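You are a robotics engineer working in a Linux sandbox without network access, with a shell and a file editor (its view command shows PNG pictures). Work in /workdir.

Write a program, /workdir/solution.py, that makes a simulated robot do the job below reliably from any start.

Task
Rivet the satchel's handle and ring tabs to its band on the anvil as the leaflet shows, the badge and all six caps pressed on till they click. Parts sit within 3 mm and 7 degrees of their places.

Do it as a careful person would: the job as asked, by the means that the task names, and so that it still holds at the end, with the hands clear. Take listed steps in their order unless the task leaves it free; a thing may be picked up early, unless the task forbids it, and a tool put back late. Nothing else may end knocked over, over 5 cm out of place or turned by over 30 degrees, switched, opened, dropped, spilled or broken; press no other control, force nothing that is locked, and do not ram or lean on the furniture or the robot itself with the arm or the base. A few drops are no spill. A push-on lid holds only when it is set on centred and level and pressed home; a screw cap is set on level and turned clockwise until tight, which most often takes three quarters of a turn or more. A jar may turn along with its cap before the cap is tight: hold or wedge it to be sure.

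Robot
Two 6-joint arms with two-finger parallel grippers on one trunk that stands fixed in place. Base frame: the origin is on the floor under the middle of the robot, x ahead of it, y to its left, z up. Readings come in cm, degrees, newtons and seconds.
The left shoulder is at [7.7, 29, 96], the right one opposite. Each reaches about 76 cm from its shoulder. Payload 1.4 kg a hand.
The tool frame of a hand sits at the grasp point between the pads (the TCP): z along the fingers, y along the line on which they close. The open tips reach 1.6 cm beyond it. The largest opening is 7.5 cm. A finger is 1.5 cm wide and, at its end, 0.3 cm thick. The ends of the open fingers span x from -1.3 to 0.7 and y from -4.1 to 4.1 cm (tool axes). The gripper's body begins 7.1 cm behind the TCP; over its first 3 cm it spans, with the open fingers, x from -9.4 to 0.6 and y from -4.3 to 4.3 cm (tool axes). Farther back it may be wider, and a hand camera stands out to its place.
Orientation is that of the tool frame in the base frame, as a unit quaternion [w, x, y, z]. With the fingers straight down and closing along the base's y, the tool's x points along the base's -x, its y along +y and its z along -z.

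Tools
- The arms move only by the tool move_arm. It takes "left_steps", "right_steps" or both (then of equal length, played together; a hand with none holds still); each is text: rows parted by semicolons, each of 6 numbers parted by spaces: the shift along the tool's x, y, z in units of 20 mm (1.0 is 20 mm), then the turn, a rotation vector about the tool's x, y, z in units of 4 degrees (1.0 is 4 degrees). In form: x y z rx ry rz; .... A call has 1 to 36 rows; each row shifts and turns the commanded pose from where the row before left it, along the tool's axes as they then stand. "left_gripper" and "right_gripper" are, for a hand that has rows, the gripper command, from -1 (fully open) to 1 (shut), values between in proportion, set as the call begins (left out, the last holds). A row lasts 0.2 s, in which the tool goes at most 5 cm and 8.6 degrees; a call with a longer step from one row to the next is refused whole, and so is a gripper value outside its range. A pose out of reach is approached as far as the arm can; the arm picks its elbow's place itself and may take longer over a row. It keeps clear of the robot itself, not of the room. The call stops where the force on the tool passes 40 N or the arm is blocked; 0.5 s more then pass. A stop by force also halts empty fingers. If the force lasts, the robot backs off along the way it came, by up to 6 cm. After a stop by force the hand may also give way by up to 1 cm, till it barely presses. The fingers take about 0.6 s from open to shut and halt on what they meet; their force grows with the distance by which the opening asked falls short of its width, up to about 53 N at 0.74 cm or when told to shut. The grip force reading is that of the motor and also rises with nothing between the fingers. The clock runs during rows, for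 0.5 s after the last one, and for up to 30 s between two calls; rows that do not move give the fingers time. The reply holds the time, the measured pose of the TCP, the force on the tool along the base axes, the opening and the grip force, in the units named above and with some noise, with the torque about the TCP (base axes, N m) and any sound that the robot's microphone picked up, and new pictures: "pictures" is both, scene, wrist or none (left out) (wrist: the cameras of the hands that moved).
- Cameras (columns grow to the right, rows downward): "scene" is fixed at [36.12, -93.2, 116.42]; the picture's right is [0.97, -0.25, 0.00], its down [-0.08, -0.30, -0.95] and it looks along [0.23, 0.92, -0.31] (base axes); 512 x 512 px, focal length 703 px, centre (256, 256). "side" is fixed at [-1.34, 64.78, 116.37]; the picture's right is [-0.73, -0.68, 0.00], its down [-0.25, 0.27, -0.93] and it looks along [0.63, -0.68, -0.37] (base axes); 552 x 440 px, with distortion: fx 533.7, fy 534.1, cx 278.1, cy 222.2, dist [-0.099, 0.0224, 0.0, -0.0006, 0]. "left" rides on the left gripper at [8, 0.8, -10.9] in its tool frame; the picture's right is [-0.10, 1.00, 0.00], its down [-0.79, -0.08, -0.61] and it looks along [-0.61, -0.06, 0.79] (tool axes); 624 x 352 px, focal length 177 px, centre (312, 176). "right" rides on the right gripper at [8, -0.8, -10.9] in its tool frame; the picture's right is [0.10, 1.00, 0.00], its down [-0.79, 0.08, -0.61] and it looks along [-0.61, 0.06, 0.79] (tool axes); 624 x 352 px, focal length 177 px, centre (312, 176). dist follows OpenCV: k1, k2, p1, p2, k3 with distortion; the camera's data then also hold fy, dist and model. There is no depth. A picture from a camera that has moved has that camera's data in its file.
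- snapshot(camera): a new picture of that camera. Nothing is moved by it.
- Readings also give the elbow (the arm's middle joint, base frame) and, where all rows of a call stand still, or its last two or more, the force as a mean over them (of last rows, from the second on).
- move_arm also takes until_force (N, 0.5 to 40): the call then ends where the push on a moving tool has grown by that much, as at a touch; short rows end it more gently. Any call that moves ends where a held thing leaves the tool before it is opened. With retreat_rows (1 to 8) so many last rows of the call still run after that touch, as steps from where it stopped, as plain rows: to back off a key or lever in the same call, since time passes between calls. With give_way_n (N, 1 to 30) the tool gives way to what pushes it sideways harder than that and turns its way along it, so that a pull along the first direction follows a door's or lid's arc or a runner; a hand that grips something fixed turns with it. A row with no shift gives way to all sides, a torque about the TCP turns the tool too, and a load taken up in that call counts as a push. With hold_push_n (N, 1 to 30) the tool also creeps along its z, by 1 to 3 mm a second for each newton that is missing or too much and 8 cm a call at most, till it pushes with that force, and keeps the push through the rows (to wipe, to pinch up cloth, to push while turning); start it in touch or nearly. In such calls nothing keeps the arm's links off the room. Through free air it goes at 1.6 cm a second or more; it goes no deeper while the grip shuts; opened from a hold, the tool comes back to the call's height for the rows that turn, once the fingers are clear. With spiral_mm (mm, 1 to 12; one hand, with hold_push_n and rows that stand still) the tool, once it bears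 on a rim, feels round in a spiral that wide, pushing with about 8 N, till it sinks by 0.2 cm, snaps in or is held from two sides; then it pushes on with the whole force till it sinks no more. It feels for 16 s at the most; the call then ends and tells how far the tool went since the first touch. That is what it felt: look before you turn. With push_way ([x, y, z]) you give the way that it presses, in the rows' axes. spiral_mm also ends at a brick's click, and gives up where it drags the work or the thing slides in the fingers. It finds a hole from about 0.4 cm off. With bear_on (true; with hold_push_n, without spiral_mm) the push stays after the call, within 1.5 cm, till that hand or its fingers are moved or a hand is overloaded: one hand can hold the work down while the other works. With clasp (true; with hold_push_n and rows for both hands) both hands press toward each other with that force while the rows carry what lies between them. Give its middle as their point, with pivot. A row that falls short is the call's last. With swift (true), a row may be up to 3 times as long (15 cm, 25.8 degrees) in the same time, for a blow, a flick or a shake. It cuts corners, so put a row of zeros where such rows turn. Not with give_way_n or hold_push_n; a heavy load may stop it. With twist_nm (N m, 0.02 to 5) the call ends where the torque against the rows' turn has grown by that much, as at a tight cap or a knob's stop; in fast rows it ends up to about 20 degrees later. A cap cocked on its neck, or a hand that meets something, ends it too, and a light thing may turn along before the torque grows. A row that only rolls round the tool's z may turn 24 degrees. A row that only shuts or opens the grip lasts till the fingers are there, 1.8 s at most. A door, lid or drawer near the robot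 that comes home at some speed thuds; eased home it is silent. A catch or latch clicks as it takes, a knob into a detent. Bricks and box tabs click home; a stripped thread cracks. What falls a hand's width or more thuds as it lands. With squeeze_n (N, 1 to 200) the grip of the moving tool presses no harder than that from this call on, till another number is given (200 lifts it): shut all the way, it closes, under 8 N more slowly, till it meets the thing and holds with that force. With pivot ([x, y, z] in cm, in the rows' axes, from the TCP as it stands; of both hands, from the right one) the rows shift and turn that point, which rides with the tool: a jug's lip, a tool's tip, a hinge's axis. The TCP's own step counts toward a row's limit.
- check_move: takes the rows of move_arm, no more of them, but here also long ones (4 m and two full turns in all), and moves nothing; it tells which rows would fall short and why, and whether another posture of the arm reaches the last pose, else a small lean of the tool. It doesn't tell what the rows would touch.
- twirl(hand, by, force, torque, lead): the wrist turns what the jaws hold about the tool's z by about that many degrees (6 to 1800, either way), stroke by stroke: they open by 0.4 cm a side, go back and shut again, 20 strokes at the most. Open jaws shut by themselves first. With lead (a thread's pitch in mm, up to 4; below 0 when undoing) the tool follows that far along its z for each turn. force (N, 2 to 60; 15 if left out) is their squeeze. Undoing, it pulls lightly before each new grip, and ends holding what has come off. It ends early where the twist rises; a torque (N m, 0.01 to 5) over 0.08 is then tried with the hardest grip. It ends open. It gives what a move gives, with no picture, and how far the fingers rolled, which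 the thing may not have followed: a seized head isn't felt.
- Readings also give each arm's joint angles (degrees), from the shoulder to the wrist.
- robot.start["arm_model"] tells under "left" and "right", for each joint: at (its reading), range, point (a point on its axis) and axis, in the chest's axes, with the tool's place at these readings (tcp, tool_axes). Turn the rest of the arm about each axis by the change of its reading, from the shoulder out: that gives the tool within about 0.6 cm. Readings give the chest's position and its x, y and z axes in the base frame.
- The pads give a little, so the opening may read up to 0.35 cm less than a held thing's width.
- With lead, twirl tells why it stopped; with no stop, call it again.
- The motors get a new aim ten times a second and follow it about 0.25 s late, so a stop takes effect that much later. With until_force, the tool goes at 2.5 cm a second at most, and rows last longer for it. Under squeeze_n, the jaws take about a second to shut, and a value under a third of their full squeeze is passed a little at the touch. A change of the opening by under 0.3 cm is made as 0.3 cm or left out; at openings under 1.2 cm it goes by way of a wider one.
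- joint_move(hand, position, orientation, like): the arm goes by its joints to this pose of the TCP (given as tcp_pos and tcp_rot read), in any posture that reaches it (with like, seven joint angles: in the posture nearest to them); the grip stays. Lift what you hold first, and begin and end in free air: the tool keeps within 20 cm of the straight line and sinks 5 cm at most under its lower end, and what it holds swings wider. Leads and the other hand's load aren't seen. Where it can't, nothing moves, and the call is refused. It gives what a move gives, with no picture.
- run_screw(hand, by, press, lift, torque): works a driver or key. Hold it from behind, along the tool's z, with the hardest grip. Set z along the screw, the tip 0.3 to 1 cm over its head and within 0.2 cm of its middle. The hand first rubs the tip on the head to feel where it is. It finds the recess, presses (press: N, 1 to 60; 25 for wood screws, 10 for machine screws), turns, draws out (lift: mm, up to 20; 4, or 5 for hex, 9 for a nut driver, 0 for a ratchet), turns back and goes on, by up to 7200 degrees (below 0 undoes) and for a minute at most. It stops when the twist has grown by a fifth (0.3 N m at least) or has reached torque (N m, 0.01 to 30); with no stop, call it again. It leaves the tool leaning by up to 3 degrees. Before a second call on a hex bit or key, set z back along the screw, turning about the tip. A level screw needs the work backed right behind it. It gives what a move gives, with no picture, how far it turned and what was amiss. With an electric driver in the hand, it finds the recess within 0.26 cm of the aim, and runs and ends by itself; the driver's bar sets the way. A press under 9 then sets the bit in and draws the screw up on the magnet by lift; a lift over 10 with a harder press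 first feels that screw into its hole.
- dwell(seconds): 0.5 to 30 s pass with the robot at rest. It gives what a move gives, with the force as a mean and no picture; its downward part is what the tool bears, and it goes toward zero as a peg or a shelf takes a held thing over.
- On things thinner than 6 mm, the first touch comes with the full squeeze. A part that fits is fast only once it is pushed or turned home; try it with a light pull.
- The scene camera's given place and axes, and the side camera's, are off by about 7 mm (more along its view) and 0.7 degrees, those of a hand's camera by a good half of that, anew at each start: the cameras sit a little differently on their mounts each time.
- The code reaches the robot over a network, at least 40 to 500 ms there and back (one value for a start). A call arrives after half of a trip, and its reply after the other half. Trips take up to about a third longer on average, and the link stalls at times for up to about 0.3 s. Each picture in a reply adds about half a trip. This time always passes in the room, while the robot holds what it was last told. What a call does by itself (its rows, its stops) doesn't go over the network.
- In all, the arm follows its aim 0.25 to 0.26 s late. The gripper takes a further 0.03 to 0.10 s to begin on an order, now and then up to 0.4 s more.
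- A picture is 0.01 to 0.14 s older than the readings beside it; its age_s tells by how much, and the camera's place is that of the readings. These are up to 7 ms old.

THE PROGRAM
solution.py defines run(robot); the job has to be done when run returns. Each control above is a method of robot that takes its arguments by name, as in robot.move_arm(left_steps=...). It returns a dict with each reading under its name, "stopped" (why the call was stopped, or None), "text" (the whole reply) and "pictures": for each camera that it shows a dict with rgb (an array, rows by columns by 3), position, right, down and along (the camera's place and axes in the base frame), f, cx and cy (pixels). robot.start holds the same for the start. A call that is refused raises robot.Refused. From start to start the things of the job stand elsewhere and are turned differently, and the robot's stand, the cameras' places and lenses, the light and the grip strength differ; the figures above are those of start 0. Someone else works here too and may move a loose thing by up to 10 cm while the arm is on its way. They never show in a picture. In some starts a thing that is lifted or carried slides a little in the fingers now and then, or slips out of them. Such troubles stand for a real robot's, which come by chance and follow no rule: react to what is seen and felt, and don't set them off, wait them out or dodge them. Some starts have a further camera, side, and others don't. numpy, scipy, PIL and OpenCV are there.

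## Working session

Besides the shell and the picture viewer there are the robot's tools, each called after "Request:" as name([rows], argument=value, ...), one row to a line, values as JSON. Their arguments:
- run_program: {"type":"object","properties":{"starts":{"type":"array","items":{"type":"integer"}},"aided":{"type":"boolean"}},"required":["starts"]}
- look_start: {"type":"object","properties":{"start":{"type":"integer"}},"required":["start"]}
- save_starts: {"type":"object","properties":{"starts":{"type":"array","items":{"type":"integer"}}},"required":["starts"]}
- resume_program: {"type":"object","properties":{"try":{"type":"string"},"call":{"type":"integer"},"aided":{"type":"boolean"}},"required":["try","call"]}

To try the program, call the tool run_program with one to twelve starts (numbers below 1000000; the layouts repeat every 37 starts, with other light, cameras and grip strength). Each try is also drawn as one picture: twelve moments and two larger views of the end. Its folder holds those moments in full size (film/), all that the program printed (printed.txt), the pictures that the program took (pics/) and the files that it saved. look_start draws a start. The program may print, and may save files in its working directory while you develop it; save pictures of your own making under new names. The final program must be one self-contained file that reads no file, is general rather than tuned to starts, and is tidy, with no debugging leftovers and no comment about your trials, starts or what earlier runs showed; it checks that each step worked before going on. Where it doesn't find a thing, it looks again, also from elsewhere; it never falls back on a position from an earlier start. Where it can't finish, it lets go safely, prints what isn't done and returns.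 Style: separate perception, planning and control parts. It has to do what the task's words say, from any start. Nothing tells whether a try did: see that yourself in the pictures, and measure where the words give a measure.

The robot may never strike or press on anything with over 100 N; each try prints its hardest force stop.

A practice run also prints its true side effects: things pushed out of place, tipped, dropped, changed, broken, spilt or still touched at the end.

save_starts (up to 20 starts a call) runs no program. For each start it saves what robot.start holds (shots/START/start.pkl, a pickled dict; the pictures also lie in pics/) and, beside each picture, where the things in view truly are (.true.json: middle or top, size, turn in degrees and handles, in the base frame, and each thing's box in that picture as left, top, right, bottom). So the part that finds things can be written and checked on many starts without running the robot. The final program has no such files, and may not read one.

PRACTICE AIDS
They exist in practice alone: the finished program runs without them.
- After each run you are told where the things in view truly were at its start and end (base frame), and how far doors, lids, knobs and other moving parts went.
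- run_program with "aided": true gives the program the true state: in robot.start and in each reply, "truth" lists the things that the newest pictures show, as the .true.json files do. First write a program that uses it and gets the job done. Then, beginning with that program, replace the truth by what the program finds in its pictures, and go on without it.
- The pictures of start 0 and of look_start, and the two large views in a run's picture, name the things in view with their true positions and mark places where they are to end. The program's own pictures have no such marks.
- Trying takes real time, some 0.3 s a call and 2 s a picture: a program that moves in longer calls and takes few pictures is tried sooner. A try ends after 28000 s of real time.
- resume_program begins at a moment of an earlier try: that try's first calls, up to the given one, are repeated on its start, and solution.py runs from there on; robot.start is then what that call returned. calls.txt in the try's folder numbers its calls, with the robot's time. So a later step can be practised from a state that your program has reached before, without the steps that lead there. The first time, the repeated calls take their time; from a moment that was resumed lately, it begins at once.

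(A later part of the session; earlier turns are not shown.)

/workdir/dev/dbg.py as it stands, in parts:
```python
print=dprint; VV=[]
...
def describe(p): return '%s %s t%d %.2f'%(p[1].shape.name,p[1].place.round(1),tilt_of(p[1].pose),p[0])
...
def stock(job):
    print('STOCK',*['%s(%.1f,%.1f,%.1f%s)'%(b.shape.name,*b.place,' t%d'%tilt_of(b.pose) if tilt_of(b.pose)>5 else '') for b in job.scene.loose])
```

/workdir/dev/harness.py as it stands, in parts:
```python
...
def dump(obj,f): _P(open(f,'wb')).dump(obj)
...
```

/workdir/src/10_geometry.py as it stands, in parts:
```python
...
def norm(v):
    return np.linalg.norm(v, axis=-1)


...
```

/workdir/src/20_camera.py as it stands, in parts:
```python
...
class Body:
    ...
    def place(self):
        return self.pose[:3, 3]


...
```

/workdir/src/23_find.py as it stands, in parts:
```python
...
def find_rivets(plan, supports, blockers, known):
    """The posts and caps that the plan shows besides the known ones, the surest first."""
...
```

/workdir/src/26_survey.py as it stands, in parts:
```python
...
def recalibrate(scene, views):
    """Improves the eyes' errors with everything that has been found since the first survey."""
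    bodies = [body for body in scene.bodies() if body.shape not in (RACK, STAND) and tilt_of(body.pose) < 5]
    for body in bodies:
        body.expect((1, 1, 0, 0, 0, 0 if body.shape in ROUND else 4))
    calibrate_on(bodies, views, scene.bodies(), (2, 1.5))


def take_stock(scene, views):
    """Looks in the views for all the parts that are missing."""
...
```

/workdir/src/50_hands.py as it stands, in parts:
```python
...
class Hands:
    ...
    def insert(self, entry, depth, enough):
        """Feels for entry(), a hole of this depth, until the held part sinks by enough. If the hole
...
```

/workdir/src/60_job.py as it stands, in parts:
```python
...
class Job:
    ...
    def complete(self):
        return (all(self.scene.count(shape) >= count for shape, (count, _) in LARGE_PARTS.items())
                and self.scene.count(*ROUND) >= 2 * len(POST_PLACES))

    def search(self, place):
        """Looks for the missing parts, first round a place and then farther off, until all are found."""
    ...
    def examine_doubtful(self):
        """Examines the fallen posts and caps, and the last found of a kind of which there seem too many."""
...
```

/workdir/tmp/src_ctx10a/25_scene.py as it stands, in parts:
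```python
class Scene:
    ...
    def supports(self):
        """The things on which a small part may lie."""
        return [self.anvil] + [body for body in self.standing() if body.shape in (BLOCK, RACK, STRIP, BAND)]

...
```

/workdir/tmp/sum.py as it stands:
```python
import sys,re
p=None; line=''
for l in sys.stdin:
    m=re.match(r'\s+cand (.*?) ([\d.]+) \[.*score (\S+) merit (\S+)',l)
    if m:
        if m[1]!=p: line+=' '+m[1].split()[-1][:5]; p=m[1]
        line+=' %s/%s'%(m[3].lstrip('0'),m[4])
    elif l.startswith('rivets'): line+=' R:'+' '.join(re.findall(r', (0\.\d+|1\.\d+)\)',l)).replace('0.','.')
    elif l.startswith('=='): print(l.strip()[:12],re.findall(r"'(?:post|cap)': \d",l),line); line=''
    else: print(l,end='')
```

```bash
cd /workdir && cat src/50_hands.py
```

```text
class Astray(Trouble):
    """Parts are not where, or not what, they were thought to be."""

    def __init__(self, bodies, place):
        super().__init__("a %s is not where it should be" % bodies[0].shape.name)
        self.bodies, self.place = bodies, place


class Hands:
    """Takes parts up and sets them down, with the pictures guiding the arms."""

    SQUEEZE, FIRM_SQUEEZE, TOUCH = 30, 50, 3.6  # the forces of grips and of a dab, in N
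    PRESSES = (20, 25, 29, 33, 36, 39)

    def __init__(self, robot):
        self.arms = {hand: Arm(robot, hand) for hand in ("right", "left")}
        self.arm = self.arms["left"]
        self.scene = self.planner = self.watch = None
        self.held = self.transfer = self.width = None
        self.hold = None  # the pose of the held part in the tool frame since it last slid

    @property
    def snaps(self):
        return sum(arm.snaps for arm in self.arms.values())

    def headroom(self):
        """The height above which the way is free, and the corners of the hand and its load."""
        floor = TABLE + 10 if self.scene is None else max(self.scene.top(), TABLE + 4) + 2
        load = [apply(self.held.pose, self.held.shape.corners)] if self.held else []
        return floor, np.vstack([gripper(LOOKING).corners, *load])

    def go(self, target, **options):
        self.arm.travel(target, *self.headroom(), **options)

    def park(self):
        self.go(station(self.arm.eye, *PARKED))

    def use(self, eye):
        """Makes this eye's arm the working one, and takes the other out of its way."""
        if self.arm.eye is not eye:
            self.park()
        self.arm = self.arms[eye.hand]
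        return self.arm

    def can_go(self, eye, *targets):
        return self.use(eye).can_travel(targets, *self.headroom())

    def first_possible(self, transfers):
        """The first of the transfers that the robot would let its arm make, or None."""
        refused = []
        for transfer in itertools.takewhile(lambda _: len(refused) < 40, itertools.islice(transfers, 400)):
            targets = np.array([transfer.start, transfer.goal]) @ transfer.grasp.fingers
            if all(eye is not transfer.eye or abs(targets - other)[:, :3, :3].max() > 0.2
                   or abs(targets - other).max() > 3 for eye, other in refused):
                if self.can_go(transfer.eye, *targets):
                    return transfer
                refused.append((transfer.eye, targets))
        return None

    def tour(self):
        """Views of the whole table from well above it."""
        views = []
        for arm in self.arms.values():
            self.use(arm.eye)
            for stop in TOUR:
                self.go(station(arm.eye, *stop), rest=4, opening=7.5, look=True)
                views.append(arm.view())
        return views

    def see(self, trust=1.0):
        view = self.watch.add(self.arm.view())
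        self.arm.drift = self.arm.drift + trust * (view.slack - self.arm.drift)
        keep(view, self)  #D
        return view

    def visit(self, target, unsure=(), **options):
        """Goes to the target and has a first look from there."""
        self.go(target, look=True, **options)
        self.watch = Watch(self.scene, unsure)
        return self.see()

    def look_round(self, place, count, unsure=()):
        """Up to so many near views of a place, from different sides."""
        views, self.watch = [], Watch(self.scene, unsure)
        for _ in range(count):
            options = heapq.merge(*(self.planner.view_poses(arm.eye, place, views, 3 * (arm is not self.arm))
                                    for arm in self.arms.values()), key=lambda option: option[0])
            for _, eye, target in itertools.islice(options, 30):
                if self.can_go(eye, target):
                    self.go(target, opening=LOOKING, look=True)
                    views.append(self.see())
                    break
        return views

    def pick(self, body, transfer):
        arm, grasp = self.use(transfer.eye), transfer.grasp
        body.pose = transfer.start

        def above(height):
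            return shifted(body.pose @ grasp.fingers, height * Z)

        def gap():
            return clearance(gripper(round(grasp.opening, 1)), above(0), self.scene.standing(body))

        planned_gap = gap()
        views = [self.visit(above(3), [body], opening=grasp.opening)]
        refind(body, views, self.scene.bodies())
        if body.shape in ROUND: print('  gold %.2f' % gold_match(body, views), describe(reidentify(body, views, self.scene.standing(body))))  #D
        print(' seen', twist_between(transfer.start, body.pose), body.fits, TR(arm, body))  #D
        if belies(views[0], body, self.scene.bodies(), 7):
            raise Astray([body], transfer.start[:3, 3])
        arm.reach(above(2), 1)
        arm.reach(above(1.2), 0.6, look=True)
        views.append(self.see())
        refine(body, views, self.scene.bodies(), (2, 1.5))
        if gap() < min(0.05, planned_gap - 0.08):
            raise Trouble("there is no room for the fingers at the %s" % body.shape.name)
        arm.reach(above(0.5), 0.5)
        arm.reach(above(0), 0.4)
        miss = arm.settle(above(0), 0.12)
        print(' at grasp err', twist_between(above(0), arm.fingers), arm.force)  #D
        if miss > 0.5:
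            raise Trouble("the fingers do not get down to the %s" % body.shape.name)
        self.shut_on(body, grasp)
        self.transfer = transfer
        arm.lift(2.5)
        self.check_grip()

    def shut_on(self, body, grasp):
        """Shuts the fingers on a part and finds how it sits between them."""
        arm = self.arm
        squeeze = self.FIRM_SQUEEZE if body.shape is HANDLE else self.SQUEEZE
        arm.grip(0, squeeze, look=True)
        if body.shape is POST and arm.opening > grasp.width + 0.3:  # on the head instead of the shaft
            print(' shut on head', arm.opening)  #D
            arm.grip(grasp.opening)
            arm.lift(0.7)
            arm.grip(0, squeeze, look=True)
        print(' shut w %.2f of %.2f' % (arm.opening, grasp.width), said(arm))  #D
        view, stood = self.see(), body.pose
        held = inverse(view.fingers) @ stood
        body.pose, body.holder = shifted(held, -apply(held, grasp.point_in_part)[1] * Y), arm.eye
        track_shutting(body, view, self.scene.bodies())
        print('  in hand', twist_between(held, body.pose), 'w', self.arm.opening, terr(self.arm, body, view))  #D
        if not 0.75 * grasp.width - 0.1 < arm.opening < grasp.width + 0.3 or belies(view, body, self.scene.bodies(), 40):
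            body.pose, body.holder = stood, None
            arm.grip(grasp.opening)
            raise Astray([body], body.place)
        if body in self.scene.loose:
            body.berth = stood
        self.held, self.hold, self.width = body, body.pose, arm.opening

    def check_grip(self):
        """Makes sure that the part is still between the fingers."""
        if self.arm.opening < 0.5 * self.width:
            body, self.held = self.held, None
            print('LOST', body.shape.name, self.arm.opening, self.arm.fingers[:3, 3], said(self.arm), TR(self.arm, body))  #D
            raise Astray([body], self.arm.fingers[:3, 3])

    def check_hold(self, view):
        """Finds how the part sits between the fingers now."""
        self.check_grip()
        body = self.held
        body.pose = self.hold
        track(body, view, self.scene.bodies())
        print('  in hand', body.fits, twist_between(self.hold, body.pose), 'w', self.arm.opening, terr(self.arm, body, view))  #D
        if norm(apply(body.pose, body.shape.outermost) - apply(self.hold, body.shape.outermost)).max() > 0.15:
            self.hold = body.pose

    def carrying(self, goal):
        """The pose of the fingers that brings the held part to the goal."""
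        body, transfer = self.held, self.transfer
        fingers = goal @ inverse(body.pose)
        if body.shape in ROUND:
            spin = turn_of(transfer.goal @ transfer.grasp.fingers @ inverse(fingers)) @ goal[:3, 2]
            fingers = goal @ pose(turn=spin * Z) @ inverse(body.pose)
        return fingers

    def carry(self, aside=0 * Z):
        """Brings the held part to well above its goal."""
        self.check_hold(self.visit(self.carrying(shifted(self.transfer.goal, 3 * Z + aside))))

    def come_down(self, goal, height):
        """Brings the held part down to this height over goal() in short steps, learning the arm's lag."""
        for step, extra in enumerate((1.0, 0.6, 0.3, 0.0)):
            self.arm.reach(self.carrying(shifted(goal(), (height + extra) * Z)), max(1 / (step + 1), 0.4), look=step == 2)
            if step == 2:
                self.check_hold(self.see())

    def dab(self, goal, gain, sink=0.0):
        """Sets the held part down lightly at the goal, or as much lower as it may sink, and learns
        this share of the miss; tells whether the part came to rest there. A post or cap hides its
        place, so only the other parts are looked at."""
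        arm, target, look = self.arm, self.carrying(goal), self.held.shape not in ROUND
        smooth = arm.touch(shifted(target, -sink * Z), goal[:3, 3], self.TOUCH - 4.5 * sink, 0.3 + sink, look=look)
        self.check_grip()
        miss = twist_between(target, arm.fingers)
        arm.allow_for(gain * miss * smooth)
        if look:
            self.watch = Watch(self.scene)
            self.check_hold(self.see(0.5))
        print('   dab', miss[:3], 'seen', twist_between(goal, (VV[-1] if look else arm).fingers @ self.held.pose), 'h %.2f' % self.height(), arm.force.round(1), *said(arm))  #D
        return smooth and norm(miss[:2]) < 0.6

    def height(self):
        """How high the held part is by the joints' readings alone, which tell small changes best."""
        return apply(self.arm.eye.fingers(self.arm.joints), self.hold[:3, 3])[2]

    def count_level(self, level):
        """Counts the held part as slid along the line of sight until it is at this height; a picture
        tells least how far off it is."""
        fingers, body = self.arm.fingers, self.held
        rise = level - apply(fingers, body.place)[2]
        ray = unit(apply(fingers, body.place) - (fingers @ inverse(self.arm.eye.grip))[:3, 3])
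        shift = ray * np.clip(rise, -0.6, 0.6) * ray[2] / (ray[2] ** 2 + 0.17)
        self.hold = body.pose = shifted(body.pose, (*shift[:2], rise) @ fingers[:3, :3])
        print('   levelled', shift, terr(self.arm, self.held, VV[-1]))  #D

    def feel_round(self, entry, sink, has_entered, first):
        """Dabs along a stretch of a spiral round entry(); tells whether the held part has entered."""
        for attempt in range(first, first + 8):
            offset = 0.035 * np.sqrt(attempt) * np.array([np.cos(2.4 * attempt), np.sin(2.4 * attempt), 0])
            if not self.dab(shifted(entry(), offset), max(0.25, 0.6 / (1 + 0.5 * (attempt - first))), sink):
                break
            if has_entered():
                print('  DABS', self.held.shape.name, self.arm.hand, attempt + 1)  #D
                return True
        return False

    def thread(self, entry, ends):
        """Feels for the posts' tips at entry() until these ends of the held part are well over them."""
        def has_entered():
            errors = apply(self.arm.fingers @ self.held.pose, ends) - apply(entry(), ends)
            print('    ends', errors.ravel())  #D
            return errors[:, 2].max() < -0.25

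        for first in range(0, 32, 8):
            self.come_down(entry, 0.4)
            if self.feel_round(entry, 0.45, has_entered, first):
                return
        raise Trouble("the %s does not go over its posts" % self.held.shape.name)

    def insert(self, entry, depth, enough):
        """Feels for entry(), a hole of this depth, until the held part sinks by enough. If the hole
        is shallow, a dab beside it tells first how high the part stands when it has missed."""
        def has_entered():
            misses.append(self.height())
            return enough < np.median(misses[:-1]) - misses[-1] < 2 * depth

        place, shallow = entry()[:3, 3], depth < 0.3
        outward = unit((place - self.arm.kinematics.base) * [1, 1, 0])
        beside = 0.45 * shallow * outward * (1 if outward @ (self.scene.anvil.place - place) > 0.5 else -1)
        for first in range(0, 32, 8):
            self.come_down(lambda: shifted(entry(), beside), 0.4)
            if shallow:
                if not self.dab(shifted(entry(), beside), 0.6):
                    continue
                self.count_level(place[2])
            misses = [self.height() + place[2] - apply(self.arm.fingers, self.held.place)[2]]
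            if self.feel_round(entry, depth + 0.05, has_entered, first):
                return
        raise Trouble("the %s does not go into its place" % self.held.shape.name)

    def press_held(self):
        """Presses the held part on where it stands, harder each time; tells whether it has snapped."""
        arm = self.arm
        target = arm.fingers
        for force in self.PRESSES:
            snapped = arm.press(target, apply(target, self.held.place), force)
            moved = twist_between(target, arm.fingers)
            if snapped or arm.reply["stopped"] or norm(moved[:3]) > 0.5:
                break
        print('  SNAPHELD', self.held.shape.name, snapped, force, 'tilt %.0f' % angle_between(target[:3, 2], -Z), 'r %.0f' % norm((target[:3, 3] - arm.kinematics.base)[:2]), 'w', arm.opening, moved)  #D
        return snapped

    def let_go(self):
        arm, body = self.arm, self.held
        body.pose, body.holder, self.held = arm.fingers @ body.pose, None, None
        arm.reach(shifted(arm.fingers, 0.1 * Z), opening=self.width + 0.9, rest=3)
        arm.lift(3)

    def set_down(self):
        """Lets the held part go at its goal, where that needs no fitting."""
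        body, goal = self.held, self.transfer.goal
        self.come_down(lambda: goal, 0.1)
        self.arm.settle(self.carrying(shifted(goal, 0.05 * Z)), 0.4, 0.06, 4)
        self.let_go()
        body.pose = levelled(body.pose, goal)

    def press_home(self, body):
        """Presses on a part with the fingertips, harder each time; tells whether it has snapped."""
        push = self.first_possible(self.planner.transfers(body.pose, [body.pose], pushes_on(body.shape),
                                                          self.scene.standing(body)))
        if push is None:
            raise Trouble("no hand gets at the %s" % body.shape.name)
        arm = self.arm
        print('PUSH', plan_text(body, push), 'r %.0f' % norm((body.place - arm.kinematics.base)[:2]))  #D

        def above(height):
            return shifted(push.goal @ push.grasp.fingers, body.place - push.goal[:3, 3] + height * Z)

        self.visit(above(2.5), opening=0.35, squeeze_n=200)
        for step, height in enumerate((1.6, 1.1, 0.7)):
            arm.reach(above(height), 1 / (step + 1), look=step == 1)
            if step == 1:
                self.see()
        top = body.place + body.shape.corners[:, 2].max() * Z
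        for _ in range(6):
            arm.touch(above(0), top, self.TOUCH)
            error = twist_between(above(0), arm.fingers)
            print('   on top', error[:3], arm.force, arm.opening)  #D
            if norm(error[:2]) < 0.15:
                break
            arm.allow_for(0.5 * error)
        if norm(error[:3]) > 0.45 or arm.opening > 0.8:
            raise Trouble("the fingertips do not get onto the %s" % body.shape.name)
        target = shifted(above(0), error[:3])
        for force in self.PRESSES:
            snapped = arm.press(target, top, force)
            if snapped or arm.reply["stopped"] or norm(twist_between(target, arm.fingers)[:3]) > 0.35:
                break
        print('  SNAP', body.shape.name, snapped, force)  #D
        arm.lift(2.5)
        return snapped
```

```bash
cd /workdir && cat src/60_job.py; cat dev/harness.py dev/dbg.py
```

```text
# =============================================================================================
# The job
# =============================================================================================

POST_TIP = POST_LENGTH - DIMPLE_DEPTH  # above the anvil's top

# How far a part sinks unforced when it has found its place, and how much of that proves it.
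SINKINGS = {POST: (DIMPLE_DEPTH, 0.11), BADGE: (0.16, 0.07), CAP: (0.4, 0.2)}


class Job:
    """Fills the slots in the leaflet's order, and checks each step before the next."""

    PATIENCE = 14  # tries and recoveries for one step

    def __init__(self, robot):
        self.hands = Hands(robot)
        self.snaps = 0  # how many had been heard when the last step was done
        self.steps = leaflet_steps()
        self.slots = [slot for step in self.steps for slot in step]
        self.scene = self.planner = None

    # ---- Knowing where the parts are

    def survey(self):
        views = self.hands.tour()
        self.scene = self.hands.scene = read_scene(views)
        self.planner = self.hands.planner = Planner(self.scene, [arm.eye for arm in self.hands.arms.values()])
        for place in self.planner.sweep_places():
            views += self.hands.look_round(self.planner.lookout(place), 2)
        take_stock(self.scene, views)
        recalibrate(self.scene, views)
        dump(dict(sc=self.scene, V=views), 'survey.pkl'); stock(self)  #D
        if not self.complete():
            self.search(self.scene.anvil.place)
        self.examine_doubtful()

    def complete(self):
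        return (all(self.scene.count(shape) >= count for shape, (count, _) in LARGE_PARTS.items())
                and self.scene.count(*ROUND) >= 2 * len(POST_PLACES))

    def search(self, place):
        """Looks for the missing parts, first round a place and then farther off, until all are found."""
        places = [place, *sorted(self.planner.sweep_places(), key=lambda other: norm(other - place))]
        views, visited = [], []
        for _ in range(len(places) + 2):
            hints = [hint for hint in self.scene.hints if all(norm((hint - spot)[:2]) > 5 for spot in visited)]
            visited.append(hints[0] if hints else places.pop(0))
            views += self.hands.look_round(self.planner.lookout(visited[-1]), 3)
            take_stock(self.scene, views)
            if self.complete() or not places:
                break
        if not self.complete():
            take_stock(self.scene, views + self.hands.tour())
        stock(self)  #D
        self.examine_doubtful()

    def examine(self, body):
        """Looks closely at a loose post or cap, to be sure what it is and how it lies."""
        views = self.hands.look_round(apply(body.pose, body.shape.middle), 3, [body])
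        self.scene.forget(body)
        if not views:
            return
        score, found = reidentify(body, views, self.scene.standing())
        print('EXAMINED', describe((0, body)), '->', describe((score, found)), TR(self.hands.arm, found))  #D
        if score > 0.5:
            found.examined = True
            self.scene.loose.append(found)

    def examine_doubtful(self):
        """Examines the fallen posts and caps, and the last found of a kind of which there seem too many."""
        for body in [body for body in self.scene.loose if body.shape in ROUND and tilt_of(body.pose) > 35]:
            if not body.examined:
                self.examine(body)
        for body in self.scene.loose[::-1]:
            if body.shape in ROUND and not body.examined and self.scene.count(body.shape) > len(POST_PLACES):
                self.examine(body)

    # ---- Moving the parts

    def relay(self, body, transfers):
        """Moves a part to another place on the table."""
        transfer = self.hands.first_possible(transfers)
        if transfer is None:
            raise Trouble("no hand gets at a %s" % body.shape.name)
        print('RELAY', plan_text(body, transfer), 'tilt %.0f -> %.0f' % (tilt_of(body.pose), tilt_of(transfer.goal)))  #D
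        self.hands.pick(body, transfer)
        self.release_slot(body)
        self.deposit()

    def deposit(self):
        """Sets the held part down at its goal on the table, and sees how it has come to rest."""
        body = self.hands.held
        self.hands.carry()
        self.hands.set_down()
        if body.shape in ROUND:
            self.examine(body)

    def put_away(self):
        """Lays the held part aside."""
        hands, transfer = self.hands, self.hands.transfer
        hands.check_grip()
        self.release_slot(hands.held)
        options = self.planner.returns(hands.held, transfer.start, [transfer.grasp])
        transfer.goal = transfer.start
        hands.transfer = hands.first_possible(option for option in options if option.eye is transfer.eye) or transfer
        self.deposit()

    def release_slot(self, body):
        """Counts a part as loose."""
        self.scene.forget(body)
        self.scene.loose.append(body)
        for slot in self.slots:
            if slot.part is body:
                slot.part, slot.done = None, False

    def shift(self, body, goals):
        """Stands a fallen part up, or moves an upright one to where it gets to the goals more easily."""
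        self.relay(body, self.planner.rightings(body) if tilt_of(body.pose) > 35 else self.planner.stopovers(body, goals))

    def clear_anvil(self):
        for _ in range(6):
            for body in self.planner.in_the_way()[:1]:
                self.shift(body, [goal for slot in self.slots if slot.shape is body.shape for goal in slot.goals(self.scene)])

    def take_for(self, slot):
        """Takes up the part that suits the slot best, after moving it about if need be."""
        goals = slot.goals(self.scene)
        for attempt in range(5):
            parts = [slot.part] if slot.part else [body for body in self.scene.loose if body.shape is slot.shape]
            upright = [body for body in parts if tilt_of(body.pose) <= 35]
            if not parts:
                self.search(self.scene.anvil.place)
            elif not upright:
                self.shift(parts[0], goals)
            else:
                costs = self.planner.prospects([body.pose for body in upright], goals, grasps_of(slot.shape))
                upright = [upright[k] for k in np.argsort(costs)[:3]]
                options = heapq.merge(*(self.planner.deliveries(body, goals) for body in upright), key=lambda t: t.cost)
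                transfer = self.hands.first_possible(options)
                if transfer is None or transfer.cost > (30 if slot.shape is BADGE else 9):
                    stopover = next(self.planner.stopovers(upright[0], goals), None)
                    if transfer is None or attempt < 2 and stopover and stopover.cost + 4 < transfer.cost:
                        self.shift(upright[0], goals)
                        continue
                body = next(body for body in upright if body.pose is transfer.start)
                print('PLAN', str(slot)[4:25], plan_text(body, transfer))  #D
                self.hands.pick(body, transfer)
                return self.release_slot(body)
        raise Trouble("no %s can be taken up" % slot.shape.name)

    def fit(self, slot):
        """Puts the held part in its slot and lets it go."""
        hands, body, anvil = self.hands, self.hands.held, self.scene.anvil.pose

        def above(height):
            return lambda: shifted(slot.home(self.scene, hands.transfer.goal), height * Z)

        hands.carry(-2.5 * anvil[:3, 1] * (slot.shape in (STRIP, BAND)))
        if slot.shape in SINKINGS:
            depth, enough = SINKINGS[slot.shape]
            hands.insert(above(depth), depth, enough)
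            if slot.shape is CAP:
                hands.press_held()
        else:
            hands.thread(above(POST_TIP - slot.height), slot.ends)
            hands.arm.reach(hands.carrying(above({STRIP: 0.6, BAND: 0.4}.get(slot.shape, 0.1))()))
        hands.let_go()
        self.scene.loose.remove(body)
        self.scene.placed.append(body)
        slot.part = body

    # ---- Checking

    def look_at(self, slots):
        """Near views of the parts of neighbouring slots, or of both ends of a long one."""
        middle = np.mean([slot.along for slot in slots])
        places = [(middle, 3)] if slots[0].shape.radius < 5 else [(-9.6, 2), (9.6, 2)]
        views = [view for along, count in places for view in self.hands.look_round(
            self.scene.on_anvil(along, slots[0].height + 0.5)[:3, 3], count, [slot.part for slot in slots])]
        if not views:
            raise Trouble("%s cannot be looked at" % slots[0])
        return views

    def inspect(self, slots, views):
        """Returns those of the slots whose parts do not sit well."""
        homes = [slot.home(self.scene, slot.part.pose) for slot in slots]
        for slot, home in zip(slots, homes):
            slot.part.pose = home
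        askew, lost = [], []
        for slot, home in zip(slots, homes):
            there = measure(slot.part, home, views, self.scene.bodies())
            print(' RESULT', str(slot)[4:25], 'q %.2f' % slot.part.match, twist_between(home, slot.part.pose), TR(self.hands.arm, slot.part), 'call', self.hands.arm.robot.n)  #D
            if not there:
                lost.append(slot.part)
            elif sits_well(slot.part, home, slot.ends):
                measure_level(slot.part, home, views, self.scene.bodies())
            else:
                askew.append(slot)
        if lost:
            raise Astray(lost, homes[0][:3, 3])
        return askew

    def posts_stand(self, slot, views):
        """Whether all the posts show through the holes of this slot's part."""
        matches = [measure_level(post.part, post.part.pose, views, self.scene.bodies()) for post in slot.anchors]
        print(' POSTS', np.array(matches))  #D
        return min(matches) > 0.3

    # ---- The steps

    def try_step(self, slots):
        """Fills the slots, or mends those whose parts do not sit well; marks them if they are done."""
        first = slots[0]
        if first.shape is STRIP:
            self.clear_anvil()
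        for slot in slots:
            if slot.part is None:
                self.take_for(slot)
                self.fit(slot)
        views = self.look_at(slots)
        askew = self.inspect(slots, views)
        if first.shape is STRIP and (askew or not self.posts_stand(first, views)):
            self.relay(first.part, self.planner.returns(first.part, first.part.pose, grasps_of(STRIP)))
            raise Trouble("the strip does not go over the posts")
        if first.proud and self.hands.snaps == self.snaps and not askew:
            self.hands.press_home(first.part)
        if self.hands.snaps > self.snaps if first.proud else not askew:
            first.part.pose = shifted(first.part.pose, -first.proud * Z)
            self.snaps = self.hands.snaps
            for slot in slots:
                slot.done = True
            print('STEP DONE', slots[0], 'call', self.hands.arm.robot.n, 'real %.0f' % (_time.time() - T0))  #D
        else:
            for slot in askew:
                self.take_for(slot)
                self.fit(slot)

    def recover(self, trouble):
        """Frees the hand, finds what has gone astray, and has bare posts checked again."""
        print('TROUBLE', trouble, 'call', self.hands.arm.robot.n)  #D
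        self.hands.arm.lift(3)
        if isinstance(trouble, Astray):
            for body in trouble.bodies:
                self.release_slot(body)
                self.scene.forget(body)
        if self.hands.held:
            self.put_away()
        if not any(slot.shape is STRIP and slot.part for slot in self.slots):
            for slot in self.slots:
                slot.done = False
        if isinstance(trouble, Astray):
            self.search(trouble.place)

    def work(self):
        self.survey()
        trouble, setbacks = None, collections.Counter()
        while not all(slot.done for slot in self.slots):
            step = next(step for step in self.steps if not all(slot.done for slot in step))
            try:
                if trouble:
                    self.recover(trouble)
                else:
                    self.try_step(step)
                trouble = None
            except Trouble as new:
                trouble = new
            setbacks[step[0]] += not step[0].done
            if setbacks[step[0]] > self.PATIENCE:
                raise trouble or Trouble("%s does not stay in its place" % step[0])

    def leave(self):
        """Lets go of what is held and takes the hands away."""
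        for _ in range(3):
            with contextlib.suppress(Trouble):
                self.hands.arm.lift(3)
                if self.hands.held:
                    self.put_away()
                return self.hands.park()


def run(robot):
    robot = Recorder(robot)  #D
    job = Job(robot)
    try:
        job.work()
    except Trouble as trouble:
        print("Stopped: %s." % trouble)
    except Exception: print(_tb.format_exc())  #D
    dump(dict(job=job), 'end.pkl')  #D
    job.leave()
    for slot in job.slots:
        if not slot.done:
            print("Not done: %s." % slot)

# ---- dev harness ----
import pickle as _pk, os as _os, time as _time, traceback as _tb, glob as _glob
np.set_printoptions(precision=2,suppress=True,linewidth=200)
LIMIT=900
class Recorder:
    def __init__(s, robot, n0=0):
        s.r = robot; s.start = robot.start; s.Refused = robot.Refused; s.n=n0
    def __getattr__(s, name):
        if name.startswith('__'): raise AttributeError(name)
        f = getattr(s.r, name)
        def call(**k):
            s.n+=1
            if s.n==LIMIT: raise RuntimeError('call limit')
            o = f(**k)
            with open('log.txt','a') as g: _b.print('##',s.n,name,{a:b for a,b in k.items() if 'steps' not in a},'\n'+o['text'],file=g)
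            for l in o['text'].split('\n'):
                if l.startswith('heard'): print('    HEARD',l,'call',s.n)
            return o
        return call
def _shapes(): return {k:v for k,v in globals().items() if isinstance(v,Shape) and k.isupper()}
class _P(_pk.Pickler):
    def persistent_id(s,o):
        if isinstance(o,Shape):
            for k,v in _shapes().items():
                if v is o: return ('shape',k)
        if isinstance(o,type) and globals().get(o.__name__) is o and o.__module__==Eye.__module__: return ('class',o.__name__)
        if isinstance(o,Recorder): return ('robot',)
        if isinstance(o,np.ndarray) and o.shape[:2]==(352,624):
            if o.dtype!=np.uint8: return ('none',)
            return ('png',id(o),cv2.imencode('.png',o)[1].tobytes())
        if isinstance(o,np.ndarray) and o.size>300000: return ('none',)
def dump(obj,f): _P(open(f,'wb')).dump(obj)
def load(f,robot=None):
    class U(_pk.Unpickler):
        def persistent_load(s,p):
            if p[0] in('shape','class'): return globals()[p[1]]
            if p[0]=='png': return cv2.imdecode(np.frombuffer(p[2],np.uint8),-1)
            return robot if p[0]=='robot' else None
    return U(open(f,'rb')).load()

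def resume(robot,f):
    robot=Recorder(robot); S=load('/workdir/runs/'+f,robot); robot.n=S['n']; return robot,S
def reaching(arm,place,tilt,roll=0): return pointing(place,heading(np.asarray(place)-arm.kinematics.base),tilt)@pose(turn=roll*Z)
def tips(F,x=0.0,h=0.0): return F@pose((-x,0,-(FINGER_END-h)))
def said(a): return [l for l in a.reply['text'].split('\n') if not l.startswith(('left','right','chest','time','stops so')) or 'reach' in l]
import builtins as _b
def dprint(*a,**k):
    with open('dev.txt','a') as f: _b.print(*a,file=f,**k)

def keep(view,hands):
    VV[:]=[view]; _os.makedirs('v',exist_ok=True)
    dump(dict(v=view,sc=hands.scene,held=hands.held,truth=hands.arm.reply.get('truth')),'v/%04d.pkl'%hands.arm.robot.n)
cv2.setNumThreads(1)
print=dprint; VV=[]
T0=_time.time()
_TN={'post':'rivet post','cap':'rivet cap','strip':'stiffening strip','band':'leather band','handle':'leather handle','ring tab':'ring tab','badge':'oval badge'}
def _truth(a,b,near):
    L=[t for t in a.reply.get('truth',[]) if t['name']==_TN[b.shape.name]]
    return min(L,key=lambda t:norm(np.array(t['centre'])-near)) if L else None
def TR(a,b):
    P=b.pose if b.holder is None else a.fingers@b.pose; t=_truth(a,b,P[:3,3])
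    return t and 'T %s y%d t%d'%(t['centre'],t['yaw'],t['tilt'])
def terr(a,b,v):
    P=outer_frame(v,b); m=apply(P,b.shape.middle); t=_truth(a,b,m)
    return t and 'T-est %s t%d/%d'%(np.array(t['centre'])-m,t['tilt'],tilt_of(P))
def describe(p): return '%s %s t%d %.2f'%(p[1].shape.name,p[1].place.round(1),tilt_of(p[1].pose),p[0])
def plan_text(b,t):
    G=t.start@t.grasp.fingers; E=t.goal@t.grasp.fingers
    return '%s %s->%s %s cost %.1f tilt %.0f->%.0f az %.0f->%.0f at %s'%(b.shape.name,b.place.round(1),t.goal[:3,3].round(1),t.eye.hand,t.cost,angle_between(G[:3,2],-Z),angle_between(E[:3,2],-Z),wrap(heading(G[:3,1])-90),wrap(heading(E[:3,1])-90),t.grasp.point_in_part.round(1))
def stock(job):
    print('STOCK',*['%s(%.1f,%.1f,%.1f%s)'%(b.shape.name,*b.place,' t%d'%tilt_of(b.pose) if tilt_of(b.pose)>5 else '') for b in job.scene.loose])
```

```bash
cd /workdir && cat tmp/r1.py; cat dev/off.py; cat dev/sum.py; cat dev/sub.py; nproc; free -g
```

```text
exec(open('/workdir/dev/off.py').read())
import io,time
from multiprocessing import Pool
def one(f):
    global print
    lines=[]; print=lambda *a,**k: lines.append(a)
    k=int(f.split('start')[1].split('/')[0])
    try: S=load(f)
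    except Exception as e: return f+' '+repr(e)
    sc=S['sc']; T=truth(k); V=S['V']
    for v in V: v.clear=v.beside_gripper()
    old=[b for b in sc.loose if b.shape in ROUND]
    off=np.median([np.array(min([t for t in T if t['name']==_TN[b.shape.name]] or [dict(centre=[0,0,0])],key=lambda t:norm(np.array(t['centre'])-b.place))['centre'])-apply(b.pose,b.shape.middle) for b in sc.loose],0)
    sc.loose=[b for b in sc.loose if b.shape not in ROUND]; t0=time.process_time()
    new=find_rivets(Plan(V,sc.bench,[sc.anvil]),sc.supports(),sc.standing(),[]); dt=time.process_time()-t0
    L=[t for t in T if t['name'] in('rivet post','rivet cap')]; o=[]; sco=dict(zip([x.split(' t')[0] for x in lines[-1][1]],lines[-1][1]))
    for i,b in enumerate(new):
        c=apply(b.pose,b.shape.middle)+off; t=min(L,key=lambda t:norm(np.array(t['centre'])-c)); e=np.array(t['centre'])-c
        d=sco['%s %s'%(b.shape.name,b.place.round(1))]
        if norm(e)>1.5:
            if not any(norm(b.place-x.place)<1 for x in old) or len(L)==12: o.append('#%d EXTRA %s'%(i,d))
        elif norm(e[:2])>.45 or t['name']!=_TN[b.shape.name] or abs(t['tilt']-tilt_of(b.pose))>30: o.append('#%d %s = %s t%d %s'%(i,d,t['name'][6:],t['tilt'],e.round(1)))
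    miss=['%s%s'%(t['name'][6:],(np.array(t['centre'])-off).round(1)) for t in L if min(norm(apply(b.pose,b.shape.middle)+off-t['centre']) for b in new)>1.5]
    return '%s old %d new %d %.0fs rej %s | %s | MISS %s'%(f.split('/')[3],len(old),len(new),dt,[(l[1][:2].round().astype(int).tolist(),l[2]) for l in lines[:-1] if l[2]>.4],'; '.join(o),miss)
with Pool(2) as p:
    for l in p.imap(one,[f for a in sys.argv[1:] for f in sorted(glob.glob('/workdir/runs/'+a+'/survey.pkl'))]): _b.print(l)
import sys; sys.path.insert(0,'/workdir/dev')
from util import *
for f in sorted(glob.glob('/workdir/src/*.py')): exec(compile(open(f).read(),f,'exec'))
def getviews(run):
    L=loadlog(run); st=L[0][2]; eyes={h:Eye(h,st) for h in('left','right')}
    V=[View(eyes[h],o) for n,k,o in L[1:] for h in o.get('pictures',{}) if h in eyes]
    return L,eyes,V
def truth(k):
    T={}
    for f in glob.glob('/workdir/shots/%d/pics/*.true.json'%(k%37)):
        for t in json.load(open(f))['things']: T[(t['name'],tuple(t['centre']))]=t
    return list(T.values())
def rect(v,T,ea,eb,res,ch=None):
    A,B=np.meshgrid(np.arange(ea[0],ea[1],res)+res/2,np.arange(eb[1],eb[0],-res)-res/2)
    uv=v.project(apply(T,np.dstack([A,B,0*A])))
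    return sample(v.raw if ch is None else channel(v.raw/v.white,ch),uv,cv2.INTER_CUBIC),sample(v.clear,uv,cv2.INTER_NEAREST)
S9=[0,1,2,3,4,5,8,14,17,22,28,35]
def draw(v,bodies,s=3,box=None,blockers=(),found=True,reach=2):
    im=zoom(v.raw,s).copy(); U=[]
    for b in bodies:
        for look,P,uv,n in outline_samples(v,b,blockers):
            U.append(uv)
            for p in uv: cv2.circle(im,tuple(((p+.5)*s-.5).round().astype(int)),0 if s<6 else 1,(255,0,0),-1)
    if box is not None:
        if np.isscalar(box):
            c=np.vstack(U).mean(0) if U else v.project(outer_frame(v,bodies[0])[:3,3]); c=np.clip(c,box,[624-box,352-box]); box=(c[0]-box,c[1]-box,c[0]+box,c[1]+box)
        x0,y0,x1,y1=[int(a)*s for a in box]; im=im[y0:y1,x0:x1]
    return im
def calib(V):
    eyes=list({v.eye:0 for v in V})
    marks,S=calibrate_on_spots(V); A=Body(ANVIL,Plan(V,.25,(22,-36),(72,42)).search(*PATTERNS[ANVIL])[0][1],(1,1,.0,0,0,2))
    for r in (4,3): adjust([trace(v,A,r) for v in V],[A],tolerance=r/2)
    for r in (3,2,1.5,1.5):
        T=[trace(v,A,r,noise=1) for v in V]; adjust(S+T,[A]+marks,V,eyes,tolerance=r/3)
    return A,marks,S,T
def facing(v,o,ext,res,ch=None):
    d=unit(o-v.camera[:3,3]); a=unit(np.cross(d,Z)); b=np.cross(a,d)
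    return rect(v,frame(o,a,b,-d),(-ext,ext),(-ext,ext),res,ch)[0]
def nearest(V,p,k):
    return sorted([v for v in V if v.shows(p+np.array([[1,1,0],[-1,-1,0],[1,-1,1],[-1,1,1]])*.7).all()],key=lambda v:-v.scale(p))[:k]
def loadC(k):
    C=pickle.load(open('/workdir/tmp/C.pkl','rb'))[k]; L,eyes,V=getviews('/workdir/runs/010_start%d'%k)
    for h in eyes: eyes[h].errors=C['errors'][h]; eyes[h].grip=C['grip'][h]
    for v,s in zip(V,C['slack']): v.slack=s; v.update()
    return eyes,V,Body(ANVIL,C['anvil'],(1,1,0,0,0,2))
def tr(k,name): return [t for t in truth(k) if name in t['name']]
def blend(V,F,ea,eb,res,power=6,top=None):
    A,B=np.meshgrid(np.arange(ea[0],ea[1],res)+res/2,np.arange(eb[1],eb[0],-res)-res/2); P=apply(F,np.dstack([A,B,0*A])); tot=wt=0
    for v in V:
        uv=v.project(P); d=v.camera[:3,3]-P; w=sample(cv2.erode(v.clear,np.ones((5,5))),uv,cv2.INTER_NEAREST)*(v.scale(P)/10*np.clip(unit(d)@F[:3,2],0,1))**power*(((P-v.camera[:3,3])@v.camera[:3,2])>2)
        tot=tot+w[...,None]*sample(v.raw,uv,cv2.INTER_CUBIC)/v.white; wt=wt+w
    return tot/np.maximum(wt,1e-12)[...,None]
def ticks(im,ea,eb,res):
    im=np.ascontiguousarray(im)
    for a in range(int(np.ceil(ea[0])),int(ea[1])+1):
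        x=int((a-ea[0])/res); cv2.line(im,(x,0),(x,6 if a%5 else 14),(255,255,0))
    for b in range(int(np.ceil(eb[0])),int(eb[1])+1):
        y=int((eb[1]-b)/res); cv2.line(im,(0,y),(6 if b else 14,y),(255,255,0))
    return im
SHAPES={s.name:s for s in (ANVIL,STRIP,BAND,RACK,HANDLE,TAB,BADGE,STAND,POST,CAP,BLOCK)}
def loadB(k):
    eyes,V,A=loadC(k); C=pickle.load(open('/workdir/tmp/C.pkl','rb'))[k]
    return eyes,V,[Body(SHAPES[n],p,s) for n,p,s in C['bodies']]
def infront(v,b,sc=5): return b.shape.radius>5 or (v.shows(b.place) and v.scale(b.place)>sc and (b.place-v.camera[:3,3])@v.camera[:3,2]>3)
exec(open('/workdir/dev/harness.py').read())
print=_b.print
exec(open('/workdir/dev/dbg.py').read())
print=_b.print
import sys,glob,re,collections
for d in sorted(glob.glob('/workdir/runs/%s_start*'%sys.argv[1]),key=lambda d:int(d.split('start')[1])):
    try: L=open(d+'/dev.txt').read().split('\n')
    except Exception: print(d,'no log'); continue
    done=[l for l in L if l.startswith('STEP DONE')]
    dabs=' '.join(l.split()[1][0]+l.split()[-1] for l in L if 'DABS' in l)
    snaps=' '.join(('' if 'HELD' in l else 'tip')+l.split()[1][0]+('' if l.split()[2]=='True' else 'NO')+l.split()[3] for l in L if l.strip().startswith('SNAP'))
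    print('==',d.split('_')[1],'steps',len(done),done[-1][done[-1].index('call'):] if done else '','| relays',sum(l.startswith('RELAY') for l in L),'lost',sum(l.startswith('LOST') for l in L),'refused',sum('  refused' in l for l in L),'| dabs',dabs,'| snaps',snaps)
    T=[l[8:].replace(' is not where it should be',' astray').replace(' call ','@')[:60] for l in L if l.startswith('TROUBLE')]
    if T: print('   ','; '.join(T))
    for l in L:
        if l.startswith(('Stopped','TRAVEL')) or 'Error' in l: print('   ',l[:200])
def sub(f,a,b):
    f='/workdir/src/'+[x for x in __import__('os').listdir('/workdir/src') if x.startswith(f)][0]
    s=open(f).read(); assert s.count(a)==1,(f,a,s.count(a)); open(f,'w').write(s.replace(a,b))
2
               total        used        free      shared  buff/cache   available
Mem:               3           0           2           0           1           3
Swap:              0           0           0
```

```bash
cd /workdir && python3 - <<'E'
import sys; sys.path.insert(0,'/workdir/dev'); from sub import sub
sub('23','''    """The posts and caps that the plan shows besides the known ones, the surest first."""
    found = {}
''','''    """The posts and caps that the plan shows besides the known ones, and the doubtful ones; the surest first."""
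    found, doubtful = {}, {}
''')
sub('23','''                    if score > 0.6 and all(norm(body.place - other.place) > 0.7 for other in (*found, *known)):
                        found[body] = score
                    else: print('  no rivet', place.round(1), round(float(score), 2))  #D
    print('rivets', [describe((q, b)) for b, q in found.items()])  #D
    return sorted(found, key=found.get, reverse=True)
''','''                    if score > 0.35 and all(norm(body.place - other.place) > 0.7 for other in (*found, *known)):
                        (found if score > 0.6 else doubtful)[body] = score
    print('rivets', [describe((q, b)) for b, q in found.items()], 'doubtful', [describe((q, b)) for b, q in doubtful.items()])  #D
    return (sorted(scores, key=scores.get, reverse=True) for scores in (found, doubtful))
''')
sub('26','''        scene.loose += find_rivets(plan, scene.supports(), blockers, known)[:missing]
''','''        found, doubtful = find_rivets(plan, scene.supports(), blockers, known)
        scene.loose += found[:missing]
        scene.hints += [body.place for body in doubtful]
''')
sub('26','''    scene.hints = []
    if views:
''','''    if views:
''')
sub('60','''        for _ in range(len(places) + 2):
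            hints = [hint for hint in self.scene.hints if all(norm((hint - spot)[:2]) > 5 for spot in visited)]
''','''        for _ in range(len(places) + 3):
            hints = [hint for hint in self.scene.hints if all(norm((hint - spot)[:2]) > 4 for spot in visited)]
''')
sub('60','''        stock(self)  #D
        self.examine_doubtful()
''','''        stock(self)  #D
        self.scene.hints = []
        self.examine_doubtful()
''')
sub('60','''        take_stock(self.scene, views)
        recalibrate(self.scene, views)
        dump(dict(sc=self.scene, V=views), 'survey.pkl'); stock(self)  #D
        if not self.complete():
            self.search(self.scene.anvil.place)
        self.examine_doubtful()
''','''        self.scene.hints = []
        take_stock(self.scene, views)
        recalibrate(self.scene, views)
        dump(dict(sc=self.scene, V=views), 'survey.pkl'); stock(self)  #D
        self.search(self.scene.anvil.place)
''')
E
grep -n "def search" -A 20 src/60_job.py; cat tmp/res.py; grep -h "POSTS" runs/04[02]_start*/dev.txt
```

```text
43:    def search(self, place):
44-        """Looks for the missing parts, first round a place and then farther off, until all are found."""
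45-        places = [place, *sorted(self.planner.sweep_places(), key=lambda other: norm(other - place))]
46-        views, visited = [], []
47-        for _ in range(len(places) + 3):
48-            hints = [hint for hint in self.scene.hints if all(norm((hint - spot)[:2]) > 4 for spot in visited)]
49-            visited.append(hints[0] if hints else places.pop(0))
50-            views += self.hands.look_round(self.planner.lookout(visited[-1]), 3)
51-            take_stock(self.scene, views)
52-            if self.complete() or not places:
53-                break
54-        if not self.complete():
55-            take_stock(self.scene, views + self.hands.tour())
56-        stock(self)  #D
57-        self.scene.hints = []
58-        self.examine_doubtful()
59-
60-    def examine(self, body):
61-        """Looks closely at a loose post or cap, to be sure what it is and how it lies."""
62-        views = self.hands.look_round(apply(body.pose, body.shape.middle), 3, [body])
63-        self.scene.forget(body)
import glob,sys,re,numpy as np
kind=sys.argv[1]; rows=[]
for d in sorted(sum([glob.glob('/workdir/runs/%s_start*'%r) for r in sys.argv[2:]],[])):
    for l in open(d+'/dev.txt'):
        if l.startswith(' RESULT '+kind):
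            m=re.search(r'q (\S+) \[(.*?)\] (?:T \[(.*?)\] y(\S+) t(\d+)|None) call (\d+)',l); tw=np.array(m[2].split(),float)
            rows.append((d[-11:].strip('/'),int(m[6]),float(m[1]),np.hypot(*tw[:2]),tw[2],np.hypot(*tw[3:5]),tw[5],float(m[3].split(',')[2]) if m[3] else -1,int(m[5] or -1)))
R=np.array([r[2:] for r in rows]); print(len(R),'median',np.median(R,0).round(2),'p90',np.percentile(R,90,axis=0).round(2))
for r in rows:
    if kind!='post' or r[2]<.55 or r[3]>.2 or abs(r[4])>.15 or r[5]>4.5 or r[8]>0: print('%s@%d q%.2f xy%.2f z%.2f tilt%.1f yaw%.1f | T z%.1f t%d'%r)
 POSTS [0.76 0.95 0.92 0.88 0.67 0.81]
 POSTS [0.63 0.74 0.67 0.66 0.9  0.73]
 POSTS [1.   1.   0.63 0.91 1.   0.69]
 POSTS [0.97 0.97 0.69 0.7  0.91 0.75]
 POSTS [0.8  0.83 0.62 0.94 0.94 0.61]
 POSTS [0.69 0.94 0.92 0.68 0.97 1.  ]
 POSTS [0.8  0.98 0.93 0.82 0.77 0.72]
 POSTS [0.64 0.86 0.69 0.62 0.85 0.7 ]
 POSTS [0.97 0.75 0.74 0.81 0.66 0.72]
 POSTS [0.7  0.79 0.92 0.64 0.83 0.92]
 POSTS [0.83 0.91 0.65 0.91 0.87 0.72]
 POSTS [0.59 0.64 0.5  0.55 0.69 0.57]
 POSTS [0.9  0.52 0.53 0.71 0.8  0.81]
 POSTS [0.98 0.97 0.65 0.81 0.84 0.42]
 POSTS [0.93 0.59 0.9  0.7  0.7  0.66]
 POSTS [0.98 1.   0.92 0.69 0.93 0.85]
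 POSTS [0.92 0.92 0.94 0.2  0.59 0.74]
 POSTS [0.93 0.91 0.84 0.93 0.91 0.86]
```

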